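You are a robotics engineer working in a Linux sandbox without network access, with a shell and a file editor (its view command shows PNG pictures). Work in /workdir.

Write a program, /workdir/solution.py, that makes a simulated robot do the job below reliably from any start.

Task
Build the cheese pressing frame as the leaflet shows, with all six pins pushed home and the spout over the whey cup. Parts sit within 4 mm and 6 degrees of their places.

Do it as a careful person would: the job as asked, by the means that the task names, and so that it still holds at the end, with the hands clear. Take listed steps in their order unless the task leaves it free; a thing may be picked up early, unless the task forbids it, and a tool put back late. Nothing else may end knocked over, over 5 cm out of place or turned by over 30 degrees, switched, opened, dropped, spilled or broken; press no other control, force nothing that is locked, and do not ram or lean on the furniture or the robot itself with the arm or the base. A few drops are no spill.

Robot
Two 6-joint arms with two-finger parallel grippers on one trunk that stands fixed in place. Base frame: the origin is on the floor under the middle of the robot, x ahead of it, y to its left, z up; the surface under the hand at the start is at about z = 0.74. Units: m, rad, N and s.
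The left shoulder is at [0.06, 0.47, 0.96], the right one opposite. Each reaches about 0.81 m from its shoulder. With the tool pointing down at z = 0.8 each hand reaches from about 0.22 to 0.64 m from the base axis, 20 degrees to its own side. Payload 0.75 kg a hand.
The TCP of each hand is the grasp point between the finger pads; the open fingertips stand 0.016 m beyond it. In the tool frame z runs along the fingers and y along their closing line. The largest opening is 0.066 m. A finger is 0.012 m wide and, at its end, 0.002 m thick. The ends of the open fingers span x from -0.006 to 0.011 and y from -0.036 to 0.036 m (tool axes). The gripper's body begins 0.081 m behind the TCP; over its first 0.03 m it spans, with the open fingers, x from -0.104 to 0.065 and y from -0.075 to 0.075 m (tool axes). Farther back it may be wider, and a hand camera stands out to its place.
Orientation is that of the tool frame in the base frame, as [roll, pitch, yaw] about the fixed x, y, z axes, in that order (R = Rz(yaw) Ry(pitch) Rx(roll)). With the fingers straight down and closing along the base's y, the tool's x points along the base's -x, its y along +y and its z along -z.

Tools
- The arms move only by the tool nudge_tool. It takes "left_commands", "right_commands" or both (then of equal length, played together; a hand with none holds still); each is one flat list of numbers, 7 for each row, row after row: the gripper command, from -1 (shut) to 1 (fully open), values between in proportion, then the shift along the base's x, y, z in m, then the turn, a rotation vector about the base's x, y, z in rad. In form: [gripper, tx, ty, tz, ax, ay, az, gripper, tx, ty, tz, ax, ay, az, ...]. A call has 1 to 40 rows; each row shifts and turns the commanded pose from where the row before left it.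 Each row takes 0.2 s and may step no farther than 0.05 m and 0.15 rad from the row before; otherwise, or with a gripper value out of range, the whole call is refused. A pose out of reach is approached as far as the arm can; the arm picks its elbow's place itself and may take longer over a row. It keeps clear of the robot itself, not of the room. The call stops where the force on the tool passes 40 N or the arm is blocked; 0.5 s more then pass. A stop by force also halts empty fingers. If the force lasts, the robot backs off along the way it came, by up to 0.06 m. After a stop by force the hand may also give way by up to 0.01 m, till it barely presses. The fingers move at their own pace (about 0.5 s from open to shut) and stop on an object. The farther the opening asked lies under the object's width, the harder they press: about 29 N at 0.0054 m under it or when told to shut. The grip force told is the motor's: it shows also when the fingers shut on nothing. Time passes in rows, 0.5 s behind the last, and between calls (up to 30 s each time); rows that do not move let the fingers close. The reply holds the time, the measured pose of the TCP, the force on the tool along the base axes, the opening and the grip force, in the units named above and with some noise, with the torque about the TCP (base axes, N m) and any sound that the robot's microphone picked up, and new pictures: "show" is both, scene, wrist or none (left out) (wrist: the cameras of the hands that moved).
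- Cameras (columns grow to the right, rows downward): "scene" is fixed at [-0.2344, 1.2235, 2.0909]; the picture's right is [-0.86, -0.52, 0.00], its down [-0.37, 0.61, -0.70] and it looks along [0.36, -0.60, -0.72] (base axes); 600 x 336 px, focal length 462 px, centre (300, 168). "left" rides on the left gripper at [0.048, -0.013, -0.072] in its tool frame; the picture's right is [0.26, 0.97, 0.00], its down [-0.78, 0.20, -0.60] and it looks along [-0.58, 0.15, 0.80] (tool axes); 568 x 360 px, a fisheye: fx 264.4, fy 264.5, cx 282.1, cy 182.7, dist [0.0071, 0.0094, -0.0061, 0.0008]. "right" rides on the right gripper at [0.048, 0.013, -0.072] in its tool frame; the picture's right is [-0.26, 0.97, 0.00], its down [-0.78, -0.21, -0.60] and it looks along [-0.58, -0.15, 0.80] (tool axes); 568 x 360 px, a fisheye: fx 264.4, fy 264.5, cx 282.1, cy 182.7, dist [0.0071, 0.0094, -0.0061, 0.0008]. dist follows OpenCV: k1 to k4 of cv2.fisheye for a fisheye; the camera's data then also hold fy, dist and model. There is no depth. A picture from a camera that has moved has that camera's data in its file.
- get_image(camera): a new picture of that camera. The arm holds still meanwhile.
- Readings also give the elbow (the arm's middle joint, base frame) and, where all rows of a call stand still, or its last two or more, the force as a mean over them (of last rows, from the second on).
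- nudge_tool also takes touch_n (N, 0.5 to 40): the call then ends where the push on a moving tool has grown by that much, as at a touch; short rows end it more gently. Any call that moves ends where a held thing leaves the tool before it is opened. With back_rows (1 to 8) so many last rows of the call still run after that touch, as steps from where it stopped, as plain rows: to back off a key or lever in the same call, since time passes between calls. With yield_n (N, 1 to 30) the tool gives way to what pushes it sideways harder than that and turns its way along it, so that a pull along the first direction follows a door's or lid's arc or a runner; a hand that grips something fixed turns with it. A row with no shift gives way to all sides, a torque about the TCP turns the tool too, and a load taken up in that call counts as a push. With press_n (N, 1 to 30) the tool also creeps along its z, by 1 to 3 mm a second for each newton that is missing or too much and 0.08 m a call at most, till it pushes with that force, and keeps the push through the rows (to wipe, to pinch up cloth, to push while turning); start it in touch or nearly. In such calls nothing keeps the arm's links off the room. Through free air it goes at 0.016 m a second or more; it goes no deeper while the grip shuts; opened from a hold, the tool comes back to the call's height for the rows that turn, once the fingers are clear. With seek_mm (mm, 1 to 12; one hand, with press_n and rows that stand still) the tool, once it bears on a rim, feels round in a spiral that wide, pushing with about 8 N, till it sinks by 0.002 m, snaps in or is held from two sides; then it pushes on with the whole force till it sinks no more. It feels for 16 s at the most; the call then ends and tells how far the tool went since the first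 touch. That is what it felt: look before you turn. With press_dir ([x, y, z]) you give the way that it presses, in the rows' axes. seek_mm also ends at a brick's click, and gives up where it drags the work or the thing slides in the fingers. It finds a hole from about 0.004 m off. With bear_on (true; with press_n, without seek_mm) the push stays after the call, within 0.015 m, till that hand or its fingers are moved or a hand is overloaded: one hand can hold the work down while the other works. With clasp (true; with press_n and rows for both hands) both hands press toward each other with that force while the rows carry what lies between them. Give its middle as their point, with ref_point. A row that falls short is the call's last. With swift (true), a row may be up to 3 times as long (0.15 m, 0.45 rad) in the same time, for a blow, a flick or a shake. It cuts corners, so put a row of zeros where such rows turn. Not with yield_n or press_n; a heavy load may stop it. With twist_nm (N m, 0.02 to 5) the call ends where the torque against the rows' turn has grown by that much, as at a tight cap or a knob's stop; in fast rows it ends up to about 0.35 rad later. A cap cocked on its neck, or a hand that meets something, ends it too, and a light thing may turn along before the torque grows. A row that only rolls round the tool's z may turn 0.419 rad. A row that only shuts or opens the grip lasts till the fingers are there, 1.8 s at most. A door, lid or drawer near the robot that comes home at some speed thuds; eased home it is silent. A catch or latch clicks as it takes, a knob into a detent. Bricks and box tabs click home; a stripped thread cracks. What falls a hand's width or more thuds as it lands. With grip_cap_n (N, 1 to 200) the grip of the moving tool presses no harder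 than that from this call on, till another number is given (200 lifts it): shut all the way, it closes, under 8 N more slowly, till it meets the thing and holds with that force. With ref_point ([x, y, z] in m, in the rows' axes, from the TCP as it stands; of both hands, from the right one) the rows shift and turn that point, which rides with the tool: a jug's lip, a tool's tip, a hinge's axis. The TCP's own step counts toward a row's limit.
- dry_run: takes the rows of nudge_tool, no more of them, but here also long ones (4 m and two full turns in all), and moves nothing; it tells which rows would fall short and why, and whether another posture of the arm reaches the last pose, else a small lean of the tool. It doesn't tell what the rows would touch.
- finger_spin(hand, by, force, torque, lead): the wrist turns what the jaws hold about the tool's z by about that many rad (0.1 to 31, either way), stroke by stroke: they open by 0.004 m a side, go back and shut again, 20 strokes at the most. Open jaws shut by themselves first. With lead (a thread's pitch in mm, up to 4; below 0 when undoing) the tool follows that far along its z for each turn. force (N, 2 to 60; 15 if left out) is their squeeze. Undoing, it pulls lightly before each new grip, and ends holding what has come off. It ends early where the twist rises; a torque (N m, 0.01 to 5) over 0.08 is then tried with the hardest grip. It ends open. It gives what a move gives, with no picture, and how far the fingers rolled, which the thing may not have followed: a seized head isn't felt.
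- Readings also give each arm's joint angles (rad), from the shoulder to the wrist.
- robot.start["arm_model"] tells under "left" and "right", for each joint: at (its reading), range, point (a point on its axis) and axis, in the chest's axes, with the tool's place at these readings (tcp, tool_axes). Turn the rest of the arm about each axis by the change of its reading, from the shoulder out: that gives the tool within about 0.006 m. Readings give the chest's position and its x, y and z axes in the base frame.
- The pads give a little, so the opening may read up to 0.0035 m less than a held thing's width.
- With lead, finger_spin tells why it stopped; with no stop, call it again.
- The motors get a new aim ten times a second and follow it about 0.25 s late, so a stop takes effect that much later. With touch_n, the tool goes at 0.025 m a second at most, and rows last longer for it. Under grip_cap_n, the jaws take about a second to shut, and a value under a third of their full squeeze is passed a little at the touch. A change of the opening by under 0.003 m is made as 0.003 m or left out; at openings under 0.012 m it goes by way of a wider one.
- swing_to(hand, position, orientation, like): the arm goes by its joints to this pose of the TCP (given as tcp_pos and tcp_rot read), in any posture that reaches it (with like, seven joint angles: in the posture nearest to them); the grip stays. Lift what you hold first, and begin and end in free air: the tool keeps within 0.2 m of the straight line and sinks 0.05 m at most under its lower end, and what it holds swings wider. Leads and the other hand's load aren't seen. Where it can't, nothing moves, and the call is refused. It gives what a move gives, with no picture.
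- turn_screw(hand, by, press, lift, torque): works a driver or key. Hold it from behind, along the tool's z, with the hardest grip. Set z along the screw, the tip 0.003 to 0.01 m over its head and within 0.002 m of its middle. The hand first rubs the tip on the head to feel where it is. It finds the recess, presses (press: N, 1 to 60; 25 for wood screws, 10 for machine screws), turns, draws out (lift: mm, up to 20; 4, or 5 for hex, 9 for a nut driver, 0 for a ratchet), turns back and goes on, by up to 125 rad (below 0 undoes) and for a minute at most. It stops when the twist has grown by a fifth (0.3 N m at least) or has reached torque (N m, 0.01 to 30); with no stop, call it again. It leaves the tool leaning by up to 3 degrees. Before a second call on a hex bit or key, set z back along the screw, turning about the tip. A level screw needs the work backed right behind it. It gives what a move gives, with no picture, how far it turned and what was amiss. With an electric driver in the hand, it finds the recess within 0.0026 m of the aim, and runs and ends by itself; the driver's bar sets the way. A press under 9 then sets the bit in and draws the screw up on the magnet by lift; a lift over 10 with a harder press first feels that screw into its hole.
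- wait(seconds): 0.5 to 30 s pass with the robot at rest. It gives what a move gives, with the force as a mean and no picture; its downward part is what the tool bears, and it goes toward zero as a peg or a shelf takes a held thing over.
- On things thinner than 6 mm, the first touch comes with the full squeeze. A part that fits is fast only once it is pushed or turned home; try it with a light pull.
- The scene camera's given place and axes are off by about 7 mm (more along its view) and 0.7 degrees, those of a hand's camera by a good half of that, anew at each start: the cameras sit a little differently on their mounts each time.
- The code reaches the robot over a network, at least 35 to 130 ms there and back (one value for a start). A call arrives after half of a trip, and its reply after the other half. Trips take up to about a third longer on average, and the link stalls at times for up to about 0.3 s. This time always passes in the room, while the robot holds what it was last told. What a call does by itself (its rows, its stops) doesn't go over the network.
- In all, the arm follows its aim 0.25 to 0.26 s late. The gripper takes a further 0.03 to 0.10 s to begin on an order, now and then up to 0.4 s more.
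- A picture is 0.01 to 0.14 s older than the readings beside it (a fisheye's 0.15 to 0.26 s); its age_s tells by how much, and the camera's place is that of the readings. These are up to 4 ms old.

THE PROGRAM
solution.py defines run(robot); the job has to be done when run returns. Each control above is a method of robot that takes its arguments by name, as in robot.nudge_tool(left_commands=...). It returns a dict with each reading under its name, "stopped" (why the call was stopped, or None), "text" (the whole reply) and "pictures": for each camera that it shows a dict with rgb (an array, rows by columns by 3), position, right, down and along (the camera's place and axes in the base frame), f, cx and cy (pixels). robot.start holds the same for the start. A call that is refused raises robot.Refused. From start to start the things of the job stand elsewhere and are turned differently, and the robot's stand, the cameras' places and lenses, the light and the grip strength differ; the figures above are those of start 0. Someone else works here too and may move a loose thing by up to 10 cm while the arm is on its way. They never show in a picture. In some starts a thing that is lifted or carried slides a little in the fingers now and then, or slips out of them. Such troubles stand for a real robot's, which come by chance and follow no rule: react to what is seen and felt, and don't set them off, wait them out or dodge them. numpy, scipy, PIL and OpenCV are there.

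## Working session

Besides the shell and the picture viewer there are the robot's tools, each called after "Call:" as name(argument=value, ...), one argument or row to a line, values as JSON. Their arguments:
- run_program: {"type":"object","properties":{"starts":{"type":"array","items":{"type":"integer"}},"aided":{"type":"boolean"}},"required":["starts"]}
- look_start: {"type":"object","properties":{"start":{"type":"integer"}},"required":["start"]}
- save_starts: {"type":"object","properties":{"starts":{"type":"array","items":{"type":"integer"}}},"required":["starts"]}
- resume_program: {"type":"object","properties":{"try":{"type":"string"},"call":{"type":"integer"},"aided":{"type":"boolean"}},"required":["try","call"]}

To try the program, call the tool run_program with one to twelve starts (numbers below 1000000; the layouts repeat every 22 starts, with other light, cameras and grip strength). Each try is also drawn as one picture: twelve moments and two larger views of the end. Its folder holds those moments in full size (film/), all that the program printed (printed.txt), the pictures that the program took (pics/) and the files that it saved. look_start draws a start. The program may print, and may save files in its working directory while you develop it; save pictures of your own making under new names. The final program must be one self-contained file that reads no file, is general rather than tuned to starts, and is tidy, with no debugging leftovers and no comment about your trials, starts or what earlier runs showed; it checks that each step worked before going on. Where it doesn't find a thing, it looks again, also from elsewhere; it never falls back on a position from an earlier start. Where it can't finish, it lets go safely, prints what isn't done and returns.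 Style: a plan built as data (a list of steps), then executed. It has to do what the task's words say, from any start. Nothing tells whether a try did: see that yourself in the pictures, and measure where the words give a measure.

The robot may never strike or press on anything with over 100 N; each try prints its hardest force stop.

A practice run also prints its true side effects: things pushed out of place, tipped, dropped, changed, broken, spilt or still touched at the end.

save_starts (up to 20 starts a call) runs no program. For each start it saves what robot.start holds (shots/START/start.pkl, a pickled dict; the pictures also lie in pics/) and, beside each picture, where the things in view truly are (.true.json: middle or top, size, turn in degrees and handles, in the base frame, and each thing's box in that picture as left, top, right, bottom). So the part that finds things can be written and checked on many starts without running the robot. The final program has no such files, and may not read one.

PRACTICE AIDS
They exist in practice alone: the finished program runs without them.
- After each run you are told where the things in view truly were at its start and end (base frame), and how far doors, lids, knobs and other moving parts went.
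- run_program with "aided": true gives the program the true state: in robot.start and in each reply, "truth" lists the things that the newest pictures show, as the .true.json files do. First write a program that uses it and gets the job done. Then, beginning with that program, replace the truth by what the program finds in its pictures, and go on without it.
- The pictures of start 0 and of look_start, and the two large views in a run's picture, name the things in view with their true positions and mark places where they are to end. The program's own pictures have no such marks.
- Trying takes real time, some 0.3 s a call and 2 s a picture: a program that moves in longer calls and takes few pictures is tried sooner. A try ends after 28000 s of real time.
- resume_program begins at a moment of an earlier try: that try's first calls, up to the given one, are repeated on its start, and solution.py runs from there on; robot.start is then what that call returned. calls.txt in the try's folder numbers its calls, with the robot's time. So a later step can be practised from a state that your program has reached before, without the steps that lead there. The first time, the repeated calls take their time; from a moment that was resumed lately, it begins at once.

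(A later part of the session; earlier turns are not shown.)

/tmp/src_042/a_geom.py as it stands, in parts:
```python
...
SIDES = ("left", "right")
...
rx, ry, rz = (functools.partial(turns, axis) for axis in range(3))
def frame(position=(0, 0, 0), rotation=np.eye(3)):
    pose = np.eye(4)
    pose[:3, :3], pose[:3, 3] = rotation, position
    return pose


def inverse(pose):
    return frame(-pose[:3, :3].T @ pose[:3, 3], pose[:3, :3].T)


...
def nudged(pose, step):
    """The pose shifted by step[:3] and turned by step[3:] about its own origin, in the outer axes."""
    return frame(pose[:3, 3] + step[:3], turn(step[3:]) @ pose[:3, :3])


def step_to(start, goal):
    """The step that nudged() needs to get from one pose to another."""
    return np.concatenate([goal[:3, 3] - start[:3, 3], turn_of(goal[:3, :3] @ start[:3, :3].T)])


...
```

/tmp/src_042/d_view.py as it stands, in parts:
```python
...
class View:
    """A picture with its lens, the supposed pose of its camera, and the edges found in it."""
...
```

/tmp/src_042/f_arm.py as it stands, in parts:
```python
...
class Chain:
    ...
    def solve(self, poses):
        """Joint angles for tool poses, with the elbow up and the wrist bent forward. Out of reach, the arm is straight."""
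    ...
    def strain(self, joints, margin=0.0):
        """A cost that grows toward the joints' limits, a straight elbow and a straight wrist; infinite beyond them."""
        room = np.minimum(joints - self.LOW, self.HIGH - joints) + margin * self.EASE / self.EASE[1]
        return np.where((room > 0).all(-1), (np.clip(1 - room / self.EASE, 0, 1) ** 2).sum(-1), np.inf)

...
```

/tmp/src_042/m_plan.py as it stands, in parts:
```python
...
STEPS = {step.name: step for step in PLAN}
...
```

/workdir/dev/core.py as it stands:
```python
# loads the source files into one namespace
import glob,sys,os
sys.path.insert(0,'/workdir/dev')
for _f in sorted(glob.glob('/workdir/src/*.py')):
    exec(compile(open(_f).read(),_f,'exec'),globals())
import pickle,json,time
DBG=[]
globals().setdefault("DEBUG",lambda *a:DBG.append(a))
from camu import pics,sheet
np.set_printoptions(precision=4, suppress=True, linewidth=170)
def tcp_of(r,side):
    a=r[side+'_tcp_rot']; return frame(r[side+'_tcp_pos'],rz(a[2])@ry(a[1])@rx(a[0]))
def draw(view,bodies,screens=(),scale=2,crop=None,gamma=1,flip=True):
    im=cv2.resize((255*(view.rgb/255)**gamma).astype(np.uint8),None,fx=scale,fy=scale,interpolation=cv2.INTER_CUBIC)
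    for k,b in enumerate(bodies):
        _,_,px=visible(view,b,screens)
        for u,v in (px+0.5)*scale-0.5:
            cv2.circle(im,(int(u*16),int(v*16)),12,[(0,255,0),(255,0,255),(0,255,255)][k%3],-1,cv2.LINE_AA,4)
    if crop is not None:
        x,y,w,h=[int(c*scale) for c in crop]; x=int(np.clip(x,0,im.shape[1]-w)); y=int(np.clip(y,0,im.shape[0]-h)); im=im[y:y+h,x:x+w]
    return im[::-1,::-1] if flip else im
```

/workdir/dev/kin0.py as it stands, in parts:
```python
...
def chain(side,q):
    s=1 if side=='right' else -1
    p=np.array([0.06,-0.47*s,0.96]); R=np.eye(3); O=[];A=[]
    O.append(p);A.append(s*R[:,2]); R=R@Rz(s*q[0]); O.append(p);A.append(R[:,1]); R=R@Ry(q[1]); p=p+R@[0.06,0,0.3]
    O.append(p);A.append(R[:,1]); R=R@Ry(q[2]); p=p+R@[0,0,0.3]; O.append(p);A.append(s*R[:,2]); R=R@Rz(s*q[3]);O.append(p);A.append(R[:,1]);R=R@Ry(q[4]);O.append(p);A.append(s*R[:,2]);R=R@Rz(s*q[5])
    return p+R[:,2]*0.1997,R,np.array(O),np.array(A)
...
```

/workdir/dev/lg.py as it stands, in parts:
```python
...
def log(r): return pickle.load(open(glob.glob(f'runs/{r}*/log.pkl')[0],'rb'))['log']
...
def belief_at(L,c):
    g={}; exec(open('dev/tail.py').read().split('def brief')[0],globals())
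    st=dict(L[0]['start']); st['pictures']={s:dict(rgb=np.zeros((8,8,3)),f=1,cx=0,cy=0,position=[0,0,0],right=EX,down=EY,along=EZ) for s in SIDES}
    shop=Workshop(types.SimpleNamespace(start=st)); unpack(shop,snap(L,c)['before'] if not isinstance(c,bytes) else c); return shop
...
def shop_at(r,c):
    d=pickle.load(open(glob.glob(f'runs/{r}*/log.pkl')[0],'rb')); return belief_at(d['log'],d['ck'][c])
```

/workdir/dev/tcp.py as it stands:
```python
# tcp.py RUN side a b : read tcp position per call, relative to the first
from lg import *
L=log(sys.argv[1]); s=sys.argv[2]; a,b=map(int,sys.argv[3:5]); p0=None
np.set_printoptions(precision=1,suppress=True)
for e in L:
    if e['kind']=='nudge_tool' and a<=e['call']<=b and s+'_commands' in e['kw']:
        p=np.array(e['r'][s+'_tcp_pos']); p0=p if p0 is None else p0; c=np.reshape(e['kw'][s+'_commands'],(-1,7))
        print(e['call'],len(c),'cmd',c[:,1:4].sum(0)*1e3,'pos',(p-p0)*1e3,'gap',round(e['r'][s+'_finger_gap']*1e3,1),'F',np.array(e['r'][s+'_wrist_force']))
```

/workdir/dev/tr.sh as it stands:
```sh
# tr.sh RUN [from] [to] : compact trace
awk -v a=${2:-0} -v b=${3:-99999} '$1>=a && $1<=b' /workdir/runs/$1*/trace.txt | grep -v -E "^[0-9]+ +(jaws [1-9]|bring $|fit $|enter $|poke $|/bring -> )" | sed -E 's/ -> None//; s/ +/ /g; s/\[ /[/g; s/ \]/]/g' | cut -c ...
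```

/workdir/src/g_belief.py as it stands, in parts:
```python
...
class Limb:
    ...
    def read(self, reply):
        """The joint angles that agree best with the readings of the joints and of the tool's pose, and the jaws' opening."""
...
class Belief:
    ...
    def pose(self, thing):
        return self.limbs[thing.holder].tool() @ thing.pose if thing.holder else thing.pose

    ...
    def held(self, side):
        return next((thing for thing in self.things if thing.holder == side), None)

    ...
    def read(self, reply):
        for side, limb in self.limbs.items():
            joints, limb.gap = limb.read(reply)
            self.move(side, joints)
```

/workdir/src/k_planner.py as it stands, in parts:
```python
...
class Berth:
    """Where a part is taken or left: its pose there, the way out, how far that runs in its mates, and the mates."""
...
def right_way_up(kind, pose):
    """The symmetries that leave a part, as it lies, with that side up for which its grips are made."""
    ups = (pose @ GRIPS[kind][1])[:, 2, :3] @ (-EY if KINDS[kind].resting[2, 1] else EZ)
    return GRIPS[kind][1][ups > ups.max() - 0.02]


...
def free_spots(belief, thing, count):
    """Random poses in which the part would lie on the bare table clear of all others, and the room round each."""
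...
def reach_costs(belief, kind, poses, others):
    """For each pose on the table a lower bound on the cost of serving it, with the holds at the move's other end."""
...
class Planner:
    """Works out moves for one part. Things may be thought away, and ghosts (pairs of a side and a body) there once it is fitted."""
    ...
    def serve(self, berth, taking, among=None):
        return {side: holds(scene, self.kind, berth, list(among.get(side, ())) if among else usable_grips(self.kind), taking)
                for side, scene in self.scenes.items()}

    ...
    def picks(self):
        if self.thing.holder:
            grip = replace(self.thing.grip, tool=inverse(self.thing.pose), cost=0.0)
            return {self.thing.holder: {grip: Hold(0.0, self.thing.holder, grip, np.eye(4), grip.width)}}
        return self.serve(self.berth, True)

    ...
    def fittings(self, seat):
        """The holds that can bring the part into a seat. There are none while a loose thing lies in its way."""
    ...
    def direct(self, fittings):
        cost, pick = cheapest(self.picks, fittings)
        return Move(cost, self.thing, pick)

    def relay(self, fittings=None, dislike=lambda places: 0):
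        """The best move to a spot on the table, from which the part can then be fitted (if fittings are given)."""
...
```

Call:
run_program(
  starts=[67],
)

```text
start 67: the program ran to its end; ended at 556 s after 293 calls; force stops 0; side effects: wj pin5 is still touched; picture: runs/045_start67/film.png
truly, at the start (base frame, m): tall post middle [0.704, 0.388, 0.753], turned 70.0 degrees; short post middle [0.56, 0.424, 0.753], turned 92.0 degrees; spouted dish middle [0.646, -0.185, 0.754], turned 2.0 degrees; baby cheese mould middle [0.778, -0.271, 0.77], turned 171.0 degrees; blue follower middle [0.429, 0.159, 0.755], turned -9.0 degrees; guide bar middle [0.5, 0.421, 0.749], turned -95.0 degrees; forked plunger middle [0.438, 0.38, 0.75], turned -98.0 degrees; press lever middle [0.627, 0.161, 0.751], turned 146.0 degrees; weight peg middle [0.349, -0.424, 0.78], turned -137.0 degrees; knobbed pin middle [0.558, -0.145, 0.748], turned 11.0 degrees; knobbed pin middle [0.353, -0.29, 0.748], turned -180.0 degrees; knobbed pin middle [0.355, -0.009, 0.748], turned -62.0 degrees; knobbed pin middle [0.557, -0.426, 0.748], turned -148.0 degrees; knobbed pin middle [0.502, -0.287, 0.748], turned 169.0 degrees; knobbed pin middle [0.615, -0.423, 0.748], turned -164.0 degrees; large iron weight middle [0.531, -0.234, 0.748], turned -76.0 degrees
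truly, at the end (base frame, m): tall post middle [0.53, 0.135, 0.857], turned 90.0 degrees; short post middle [0.53, -0.035, 0.837], turned 90.0 degrees; spouted dish middle [0.646, -0.185, 0.754], turned 2.0 degrees; baby cheese mould middle [0.778, -0.271, 0.77], turned 171.0 degrees; blue follower middle [0.429, 0.159, 0.755], turned -9.0 degrees; guide bar middle [0.5, 0.421, 0.749], turned -95.0 degrees; forked plunger middle [0.438, 0.38, 0.75], turned -98.0 degrees; press lever middle [0.627, 0.161, 0.751], turned 146.0 degrees; weight peg middle [0.349, -0.424, 0.78], turned -137.0 degrees; knobbed pin middle [0.558, -0.145, 0.748], turned 11.0 degrees; knobbed pin middle [0.522, -0.036, 0.782], turned -91.0 degrees; knobbed pin middle [0.557, -0.426, 0.748], turned -148.0 degrees; knobbed pin middle [0.502, -0.287, 0.748], turned 169.0 degrees; knobbed pin middle [0.457, 0.133, 0.773], turned -88.0 degrees; large iron weight middle [0.531, -0.234, 0.748], turned -76.0 degrees; middling iron weight middle [0.453, -0.482, 0.748], turned 130.0 degrees
tall post: the tall post cannot be placed as it is held
tall post: the left arm was held up
left socket pin: the pin does not go in
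left socket pin: there is no way to bring the pin
left socket pin there is no way to bring the pin
calls 293 pics 60 real 533 s, in calls 488 s; shortpost@53 tallpost@83 tallpost@97 tallpost@105 tallpost@142 rightsock@157 leftsocke@188 leftsocke@292 leftsocke@293
```

```bash
cd /workdir; bash dev/tr.sh 045 83 157 | cut -c1-130 | grep -v "steer\|jaws"; bash dev/tr.sh 045 188 293 | cut -c1-110 | grep -v "jaws" | head -75
```

```text
83 look l 10 dtool [-0.3 -0.3 0.7]
83 review -> True off[-0.1 0.2 1.] rot[-0.2 -0. 0.1] h1.0
83 ==== STEP tall post call 83
83 next_move tall post -> move tall post 2.9 via [64.6 31. 75.3] 
83 take tall post left c0.3+0.9 w26 gap46 z[23 91 34] x[-8 -33 94] at[-2 -10 78] MK [66.9 30.9 75.3]
85 travel_to err[0.3 -0.6 -0.3 -0.1 0. -0.3]
87 look l 2 dtool [0.1 -0.7 -0.1]
89 glide err[0.5 -0.6 0.5 -0. -0.3 -0.2]
90 look l 1 dtool [-0.2 -0.8 -0.2]
91 glide err[-0.1 0.5 0.1 -0. 0.2 0.3]
95 glide err[1.1 -0.6 4.1 -0.1 -0.3 0.2]
96 look l 1 held:True dtool [-0.1 -1. -1.3] dheld [1.6 0.7 -2. -13.5 0.4 -5.3]
96 put tall post [64.6 31. 75.3]
96 /bring !! Setback('the tall post cannot be placed as it is held')
96 /put !! Setback('the tall post cannot be placed as it is held')
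96 SETBACK the tall post cannot be placed as it is held
97 ==== STEP tall post call 97
97 next_move tall post -> move tall post 1.6 via [61.2 38.8 75.3] 
97 put tall post [61.2 38.8 75.3]
98 travel_to err[-4.1 0.4 -5.1 0.1 0.8 -0.]
99 look l 3 held:True dtool [0.1 -0.2 0.2] dheld [0.1 -0.1 -0.2 -0. -0. 0.1]
100 glide err[2.1 -1.4 1.7 -0.2 -0.5 -0.2]
101 push 0.7N err[0.5 0.1 -0.3 0. -0.2 -0.1]
104 glide err[-0. -0.7 -0.4 0.2 -0.4 -0.2]
105 look l 3 dtool [-0.2 -0.8 0.2]
105 ==== STEP tall post call 105
105 next_move tall post -> move tall post 0.0 
105 take tall post left c0.0+0.0 w26 gap46 z[0 87 -50] x[0 50 87] at[0 -8 86] [61.5 38.6 75.3]
107 travel_to err[0.4 -1.4 -0.3 0.1 0. -0.1]
109 look l 8 dtool [-0.1 -0.4 -0.3]
111 glide err[1.3 -0.5 1.7 -0.1 -0.5 0.1]
112 look l 7 dtool [-0.4 -0.5 -0.]
113 glide err[0.3 -0.1 -1. -0. 0. 0.2]
117 glide err[-2.4 0.2 -3.2 0.2 0.3 -0.]
118 look l 6 held:True dtool [-0.3 -0.5 -0.] dheld [-0.7 0.5 0.8 0.8 0.1 -0.7]
120 travel_to err[0.3 0.5 -0.8 0.2 0.2 0.2]
121 look l 7 held:True dtool [-0.5 -0.3 0.3] dheld [-0.3 -0.7 -0.4 -0.1 -0.3 0.5]
122 glide err[0.3 1.3 -0.8 -0. -0.1 0.]
123 look l 9 held:True dtool [0.2 -0.7 0.3] dheld [0.1 -0.1 -0. -0.1 0. 0.1]
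123 steady 
127 push 0.4N err[2.2 -0.9 7.1 -0.7 0. 0.4]
128 push 2.5N err[2. -0.9 0.9 -0.7 -0. 0.3]
128 slide 28.0m -> 34.7m 
130 glide err[1.2 -0.2 1.5 -0.6 -0.4 0.1]
131 look l 8 held:True dtool [-0.3 -0.7 0.1] dheld [-1.1 0.5 -2. -0. -1.6 -0.3]
131 steady 
135 push 0.4N err[1.6 -0.7 6.7 -0.3 -0.3 -0.]
136 push 2.5N err[1.8 -0.3 1. -0.6 -0.2 0.1]
136 slide 28.0m -> 34.4m 
138 seek the left tool went since the first touch: [-0.0023, 0.0017, -0.0014]
142 glide !! Setback('the left arm was held up')
142 /fit !! Setback('the left arm was held up')
142 SETBACK the left arm was held up
142 ==== STEP tall post call 142
142 next_move tall post -> move tall post 0.0 
142 take tall post left c0.0+0.0 w26 gap46 z[0 87 -50] x[0 50 87] at[0 -8 86] None
143 travel_to err[-2.8 -0.8 -7.3 0.1 0.5 -0.3]
145 look l 8 dtool [-0.7 -0.2 0.1]
147 glide err[0.2 0.4 -0.2 -0. 0.2 -0.1]
148 look l 9 dtool [-0.2 -0.5 0.4]
149 glide err[-1. -0.6 0.7 -0.2 -0. 0.3]
153 look l 6 held:True dtool [0. -0.5 -0.1] dheld [-2.5 0.4 -2.3 -0.3 -1.7 -0.]
156 glide err[-0.9 1.4 -0.4 -0. 0.2 0.1]
157 look l 9 dtool [0.3 -0.1 -0.1]
157 review -> True off[0.2 1.6 1.3] rot[-1. -0. -0.7] h1.3
157 ==== STEP right socket pin call 157
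157 next_move pin -> move pin 0.2 
157 take pin left c0.0+0.0 w16 gap36 z[50 0 -87] x[-87 0 -50] at[-16 0 12] [35.1 -0.8 74.8]
188 look l 11 dtool [-0.6 -0.2 0.6]
188 review -> True off[-1.4 -0.6 0.4] rot[0. -2.7 0.2] h1.4
188 ==== STEP left socket pin call 188
188 next_move pin -> move pin 1.9 
188 take pin right c0.0+0.2 w16 gap36 z[60 0 -80] x[80 0 60] at[-23 0 8] [62.5 -40.5 74.8]
192 travel_to err[-0.2 0. -0. -0.1 0.1 -0.1]
193 look r 7 dtool [0.2 0.2 -1.4]
195 glide err[-0.6 -0.9 0.3 0.1 -0.1 0.]
196 look r 2 dtool [0.4 0.4 -0.7]
197 glide err[-0. -1.1 -0.5 -0. 0.1 0.1]
198 steer err[-0.4 -0.4 0.4 0.1 0.1 -0.5]
199 steer err[-0.7 0.7 -0.6 0.2 0.1 -0.5]
201 glide err[1. -0.1 0.4 -0.3 0.1 0.]
202 look r 2 held:True dtool [0.4 0.7 -0.4] dheld [1.1 0. 0.5 -0.1 0.1 0.1]
204 travel_to err[-0.4 -0.2 0.8 0.2 0.2 0.1]
205 look r 5 held:True dtool [-2.6 0.4 -0.8] dheld [0.6 0.1 -1.3 -0.1 2.7 0.1]
206 glide err[0.4 -0.6 -0.4 -0.3 -0.3 -0.3]
207 look r 5 held:True dtool [-0.4 -0.9 -0.6] dheld [0.1 0. -0.2 -0. 0.2 0.]
207 steady 
208 steer err[0.7 -0.5 -0.7 -0.3 -0.3 -0.4]
209 steer err[-0.7 -0.3 -0.5 -0.2 -0.4 -0.4]
210 steer err[-0.5 -0.4 0.2 -0.2 -0.4 -0.4]
211 push 0.4N err[-2.5 2. 0.1 0. -0. 0.5]
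212 push 0.7N err[-1.6 2. 1.5 0.1 0. 0.4]
213 push 2.2N err[-1.5 2.3 1.7 -0. -0.1 0.4]
214 push 4.0N err[-1.3 3.4 1.6 0.3 -0. 0.3]
214 slide 25.0m -> 38.9m 
216 glide err[1.5 0.9 3.4 0.4 -0.1 0.1]
217 look r 5 held:True dtool [-1.5 0.2 -1.3] dheld [0.2 0.2 -0.4 -0.1 1.2 0.4]
217 steady 
218 steer err[-3.9 0.2 2. 0.3 -0.5 -0.8]
219 steer err[-4.5 -1.4 1.4 0. -0.4 -0.8]
220 steer err[-10.6 -0.8 2.4 -0.1 -0.1 -0.8]
221 steer err[-9.3 -1.7 2.7 -0.2 -0.2 -0.9]
222 steer err[-9. -1.4 3.5 -0.1 -0.2 -0.9]
223 steer err[-9.7 -2.1 3.3 0.5 -0.5 -0.8]
224 steer err[-11. -2.3 2.1 0.1 -0.3 -0.8]
225 push 0.4N err[4.3 -3.4 -2.7 -0.2 0. -0.5]
226 push 0.4N err[-4.7 1.8 -3.5 -0.3 0. 0.1]
227 push 1.0N err[-1.6 0.9 -1.8 -0.2 0.2 -0.1]
228 push 2.6N err[-1.5 1.3 -1.7 -0.2 0.2 -0.1]
229 push 4.0N err[-1.4 1.6 -2.1 -0.3 -0. 0.2]
229 slide 25.0m -> 39.4m 
231 glide err[0.3 -0.2 0.1 -0.2 -0.2 -0.2]
232 look r 5 held:True dtool [-0.9 -0.1 -0.6] dheld [-0.2 0. -0. -0. -0.4 0.]
232 steady 
233 steer err[-3.4 -0.3 1.2 -0.1 0.1 0.1]
234 steer err[-4.9 -1.1 -0. -0.1 0.2 0.]
235 steer err[-8.7 -1.4 1.3 0.1 0.1 0.1]
236 steer err[-8.4 -2. 0.8 -0.1 0.1 0.]
237 steer err[-8.6 -1.7 1.2 0.1 0.2 0.]
238 steer err[-9. -1.9 0.7 -0. 0.2 0.]
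239 steer err[-9.7 -1.4 1.2 0.1 0.3 0.]
240 push 0.4N err[3.3 -2.1 -2.3 -0.1 -0. -0.3]
241 push 0.4N err[-5.1 2.5 -3.8 -0.1 0.1 0.3]
242 push 1.1N err[-1.8 1. -2. -0.2 -0. 0.3]
243 push 2.7N err[-1.2 1.2 -1.6 0.3 0.2 -0.1]
244 push 4.0N err[-1.5 1.2 -3.5 -0.3 -0.3 0.3]
244 slide 25.0m -> 39.5m 
246 glide err[0. -0.2 -0.7 0. -0. 0.3]
247 look r 4 -guide bar held:True dtool [-0.4 -0.2 -0.4] dheld [0.2 -0. -0.1 -0. 2.1 0.1]
247 steady 
248 steer err[-5.2 0.7 1.5 0.1 -1.3 -1.5]
249 steer err[-6.1 -0.5 1.1 0.1 -1.3 -1.5]
250 steer err[-10.5 -2.2 0.7 -0.2 -1.2 -1.6]
251 steer err[-10.1 -1.8 1.5 -0.5 -1.1 -1.6]
252 steer err[-10. -1.4 3.1 -0.3 -1.1 -1.6]
253 steer err[-11.2 -3.1 0.9 0.1 -1.3 -1.5]
254 steer err[-12.6 -1.6 1.6 -0.3 -1.1 -1.5]
255 push 0.4N err[5. -4.5 -2.1 -0.3 -0. -0.8]
256 push 0.4N err[-3.1 1.3 -2.8 -0.3 -0. 0.2]
257 push 0.8N err[-1.7 1. -0.7 0.5 0.6 -0.4]
258 push 2.3N err[-1.1 0.9 -1.6 -0.3 -0.2 -0.1]
259 push 4.0N err[-1.8 1.5 -1.9 0.2 0.4 -0.3]
259 slide 25.0m -> 38.8m 
```

```bash
cd /workdir && bash dev/tr.sh 045 124 142 | cut -c1-130; cat src/f_arm.py; python dev/tcp.py 045 left 137 143 | cut -c1-200
```

```text
124 steer err[0.7 -1.2 0.2 0.1 0.2 -0.1]
125 steer err[2. -0.7 2.9 -0.2 -0.2 0.1]
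126 steer err[-0.5 -0.3 -0.5 -0.2 -0.2 0.2]
127 push 0.4N err[2.2 -0.9 7.1 -0.7 0. 0.4]
128 push 2.5N err[2. -0.9 0.9 -0.7 -0. 0.3]
128 slide 28.0m -> 34.7m 
130 glide err[1.2 -0.2 1.5 -0.6 -0.4 0.1]
131 look l 8 held:True dtool [-0.3 -0.7 0.1] dheld [-1.1 0.5 -2. -0. -1.6 -0.3]
131 steady 
132 steer err[-1.1 0.2 1.9 0.9 -0.8 -0.]
133 steer err[-1.1 -0.5 0.9 0.6 -1.5 0.1]
134 steer err[-0.3 -0. -0.4 0.6 -1.6 0.]
135 push 0.4N err[1.6 -0.7 6.7 -0.3 -0.3 -0.]
136 push 2.5N err[1.8 -0.3 1. -0.6 -0.2 0.1]
136 slide 28.0m -> 34.4m 
138 seek the left tool went since the first touch: [-0.0023, 0.0017, -0.0014]
142 glide !! Setback('the left arm was held up')
142 /fit !! Setback('the left arm was held up')
142 SETBACK the left arm was held up
142 ==== STEP tall post call 142
142 next_move tall post -> move tall post 0.0 
142 take tall post left c0.0+0.0 w26 gap46 z[0 87 -50] x[0 50 87] at[0 -8 86] None


# ---------------------------------------------------------------- the arms

class Chain:
    """Kinematics of one arm."""

    LOW = np.array([-1.9, -1.2, 0.44, -2.9, 0.13, -2.93])
    HIGH = np.array([1.9, 1.212, 2.85, 2.9, 2.12, 2.93])
    EASE = np.array([0.3, 0.16, 0.49, 0.4, 0.54, 0.25])
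    UPPER, FORE, HAND = np.array([0.0595, 0, 0.3]), 0.3, 0.1998
    CRANK = np.arctan2(UPPER[0], UPPER[2])

    def __init__(self, side, chest):
        self.sign = 1 if side == "right" else -1
        self.shoulder = np.array([0.06, -0.47 * self.sign, 0]) + chest

    def links(self, joints):
        """Tool poses, elbows and wrists for rows of joint angles."""
        q = np.atleast_2d(joints)
        upper = rz(self.sign * q[:, 0]) @ ry(q[:, 1])
        fore = upper @ ry(q[:, 2])
        elbow = self.shoulder + upper @ self.UPPER
        wrist = elbow + fore[:, :, 2] * self.FORE
        poses = np.tile(np.eye(4), (len(q), 1, 1))
        poses[:, :3, :3] = fore @ rz(self.sign * q[:, 3]) @ ry(q[:, 4]) @ rz(self.sign * q[:, 5])
        poses[:, :3, 3] = wrist + poses[:, :3, 2] * self.HAND
        return poses, elbow, wrist

    def pose(self, joints):
        return self.links(joints)[0][0]

    def jacobian(self, joints):
        poses = self.links(joints + np.vstack([np.zeros(6), 1e-6 * np.eye(6)]))[0]
        return np.array([step_to(poses[0], pose) for pose in poses[1:]]).T / 1e-6

    def solve(self, poses):
        """Joint angles for tool poses, with the elbow up and the wrist bent forward. Out of reach, the arm is straight."""
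        poses = np.reshape(poses, (-1, 4, 4))
        wrist = poses[:, :3, 3] - poses[:, :3, 2] * self.HAND - self.shoulder
        span, upper = np.linalg.norm(wrist, axis=1), np.linalg.norm(self.UPPER)
        bend = np.arccos(np.clip((span ** 2 - upper ** 2 - self.FORE ** 2) / (2 * upper * self.FORE), -1, 1))
        swing = np.arctan2(wrist[:, 1], wrist[:, 0])
        lean = (np.arctan2(np.hypot(wrist[:, 0], wrist[:, 1]), wrist[:, 2])
                - np.arctan2(self.FORE * np.sin(bend), upper + self.FORE * np.cos(bend)))
        m = (rz(swing) @ ry(lean + bend)).transpose(0, 2, 1) @ poses[:, :3, :3]
        return np.column_stack([self.sign * swing, lean - self.CRANK, bend + self.CRANK,
                                self.sign * np.arctan2(m[:, 1, 2], m[:, 0, 2]), np.arccos(np.clip(m[:, 2, 2], -1, 1)),
                                self.sign * np.arctan2(m[:, 2, 1], -m[:, 2, 0])])

    def strain(self, joints, margin=0.0):
        """A cost that grows toward the joints' limits, a straight elbow and a straight wrist; infinite beyond them."""
        room = np.minimum(joints - self.LOW, self.HIGH - joints) + margin * self.EASE / self.EASE[1]
        return np.where((room > 0).all(-1), (np.clip(1 - room / self.EASE, 0, 1) ** 2).sum(-1), np.inf)

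    def near(self, pose, joints):
        """The joint angles for a pose that is close to that of the given ones."""
        scale = np.array([1, 1, 1, 0.15, 0.15, 0.15])
        for _ in range(4):
            jacobian, miss = self.jacobian(joints) * scale[:, None], step_to(self.pose(joints), pose) * scale
            joints = joints + np.linalg.solve(jacobian.T @ jacobian + 1e-4 * np.eye(6), jacobian.T @ miss)
        return joints
137 2 cmd [ 5.7 -2.1 18.2] pos [0. 0. 0.] gap 25.4 F [-2.2 -0.3 -1.9]
138 3 cmd [0. 0. 0.] pos [ -2.6   0.5 -36.4] gap 25.4 F [-0.7  1.5 12.8]
139 2 cmd [0. 0. 8.] pos [ -2.7   0.4 -36.3] gap 25.4 F [ 6.2 -1.7  6.9]
140 3 cmd [0. 0. 0.] pos [ -2.9   0.5 -36.1] gap 33.7 F [ 0.3  0.2 -0.5]
141 12 cmd [-2.3 56.1 29.6] pos [-15.5  54.7 -28.3] gap 33.7 F [ 6.6 -1.4 -4.9]
142 2 cmd [-10.7  -1.6 -23.7] pos [-24.3  53.6 -37.3] gap 33.7 F [1.8 0.  1. ]
143 4 cmd [24.   1.1 37.8] pos [ -7.   53.3 -18.1] gap 33.7 F [ 1.7 -0.6 -3.1]
```

```bash
cd /workdir && cat > /tmp/t2.py <<'EOF'
import sys; sys.path.insert(0,'/workdir/dev')
from lg import *
np.set_printoptions(precision=2,suppress=True)
s=shop_at('045',292); b=s.belief; step=STEPS['left socket pin']; t=b.held('right')
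print(t.grip.makeshift,t.grip.width,inverse(t.pose)[:3,3]*1e3,inverse(t.pose)[:3,:3].T)
p=Planner(b,t); f=s.fittings(p,step); print({k:len(v) for k,v in f.items()})
print(p.direct(f).cost,p.relay(f).cost,p.relay().cost)
poses,room=free_spots(b,t,3000); print(len(poses))
c=reach_costs(b,'pin',poses,p.picks); print(np.sort(c)[:10])
for k in np.argsort(c)[:5]: print(poses[k,:3,3],p.serve(Berth(poses[k]),False,p.picks))
g=list(p.picks['right'])[0]; sym=right_way_up('pin',poses[0]); print(len(sym))
k=np.argmin(c)
for S in sym:
    tool=poses[k]@S@g.tool; j=b.limbs['right'].chain.solve(tool); print(b.limbs['right'].chain.strain(j),np.array(p.scenes['right'].room(j,g.width)).ravel()*1e3)
EOF
python /tmp/t2.py
```

```text
True 0.0158 [-23.   -5.9   5. ] [[ 0.9 -0.4  0.3]
 [ 0.  -0.6 -0.8]
 [ 0.5  0.7 -0.5]]
{'left': 18, 'right': 2}
inf inf inf
2120
[0. 0. 0. 0. 0. 0. 0. 0. 0. 0.]
[0.4 0.  0.7] {'left': {}, 'right': {}}
[ 0.5 -0.2  0.7] {'left': {}, 'right': {}}
[ 0.3 -0.2  0.7] {'left': {}, 'right': {}}
[ 0.3 -0.   0.7] {'left': {}, 'right': {}}
[ 0.3 -0.2  0.7] {'left': {}, 'right': {}}
3
[0.] [-16.  -56.5]
[0.] [-32.5 -61.8]
[0.] [ -4.7 -53.5]
```

```bash
cd /workdir && cat > /tmp/t3.py <<'EOF'
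import sys; sys.path.insert(0,'/workdir/dev')
from lg import *
np.set_printoptions(precision=2,suppress=True,linewidth=160)
for run in ('044','045'):
  L=log(run); last=None; rows={s:[] for s in SIDES}
  print([k for k in next(e for e in L if e['kind']=='get_image')['r']][:30]) if run=='044' else 0
  shop=belief_at(L,next(e['call'] for e in L if e['kind']=='snap'))
  for e in L:
    if e['kind']=='nudge_tool': last=e['r']
    if e['kind']=='get_image' and last:
        s=e['kw']['camera']; p=dict(e['pic']); p['rgb']=np.zeros((8,8,3)); cam=View(p).pose
        limb=shop.belief.limbs[s]; q,_=limb.read(last); T=limb.chain.pose(q)
        r,pi,y=last[s+'_tcp_rot']; R=frame(last[s+'_tcp_pos'],rz(y)@ry(pi)@rx(r))
        rows[s].append((T,R,cam))
  for s in SIDES:
    for name,k in (('read',0),('tcp',1)):
        M=[inverse(r[k])@r[2] for r in rows[s]]; m=M[0]
        for _ in range(3): m=nudged(m,np.mean([step_to(m,x) for x in M],0))
        D=np.array([step_to(r[k]@m,r[2]) for r in rows[s]])*[1e3,1e3,1e3,57,57,57]
        print(run,s,name,len(M),'mount',m[:3,3]*1e3,'base-frame mean',D.mean(0),'sd',D.std(0))
    D=np.array([step_to(r[1],r[0]) for r in rows[s]])*[1e3,1e3,1e3,57,57,57]; print('   read-tcp',D.mean(0),D.std(0))
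EOF
python /tmp/t3.py
```

```text
['stopped', 'taken']
044 left read 135 mount [ 48.3 -12.9 -72.3] base-frame mean [ 0.5 -0.2  0.1  0.  -0.1  0. ] sd [0.2 0.2 0.2 0.  0.  0. ]
044 left tcp 135 mount [ 48.3 -12.9 -72.3] base-frame mean [ 0.6 -0.2  0.1  0.  -0.1  0. ] sd [0.2 0.2 0.2 0.  0.  0. ]
   read-tcp [ 0.1 -0.1 -0.  -0.  -0.  -0. ] [0.1 0.1 0.1 0.  0.  0. ]
044 right read 88 mount [ 47.7  12.6 -70. ] base-frame mean [-0.1 -0.3 -0.5  0.  -0.1 -0. ] sd [0.3 0.5 0.2 0.  0.  0. ]
044 right tcp 88 mount [ 47.7  12.6 -70. ] base-frame mean [-0.1 -0.4 -0.5  0.  -0.1 -0. ] sd [0.3 0.5 0.2 0.  0.  0. ]
   read-tcp [ 0.1 -0.1 -0.   0.  -0.   0. ] [0.1 0.2 0.1 0.  0.  0. ]
045 left read 39 mount [ 48.4 -12.8 -72.2] base-frame mean [-0.2 -0.6  0.1 -0.  -0.   0. ] sd [0.2 0.2 0.2 0.  0.  0. ]
045 left tcp 39 mount [ 48.3 -12.8 -72.3] base-frame mean [-0.2 -0.5  0.1 -0.  -0.  -0. ] sd [0.2 0.2 0.1 0.  0.  0. ]
   read-tcp [-0.1  0.1  0.  -0.  -0.  -0. ] [0.1 0.1 0.1 0.  0.  0. ]
045 right read 21 mount [ 47.9  13.3 -71.1] base-frame mean [ 0.3 -0.3 -0.4 -0.  -0.   0. ] sd [0.5 0.6 0.2 0.  0.  0. ]
045 right tcp 21 mount [ 47.9  13.3 -71.1] base-frame mean [ 0.2 -0.3 -0.4 -0.  -0.   0. ] sd [0.5 0.6 0.1 0.  0.  0.1]
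   read-tcp [-0. -0.  0. -0. -0.  0.] [0.1 0.1 0.2 0.  0.  0. ]
```

```bash
cd /workdir; wc -l src/*.py
```

```text
   130 src/a_geom.py
   160 src/b_shape.py
    40 src/c_hand.py
   234 src/d_view.py
   163 src/e_parts.py
    62 src/f_arm.py
   268 src/g_belief.py
   309 src/h_finder.py
   113 src/i_grips.py
   161 src/j_scene.py
   300 src/k_planner.py
   210 src/l_motion.py
    76 src/m_plan.py
   146 src/n_lookout.py
   304 src/o_fitter.py
   199 src/p_workshop.py
  2875 total
```

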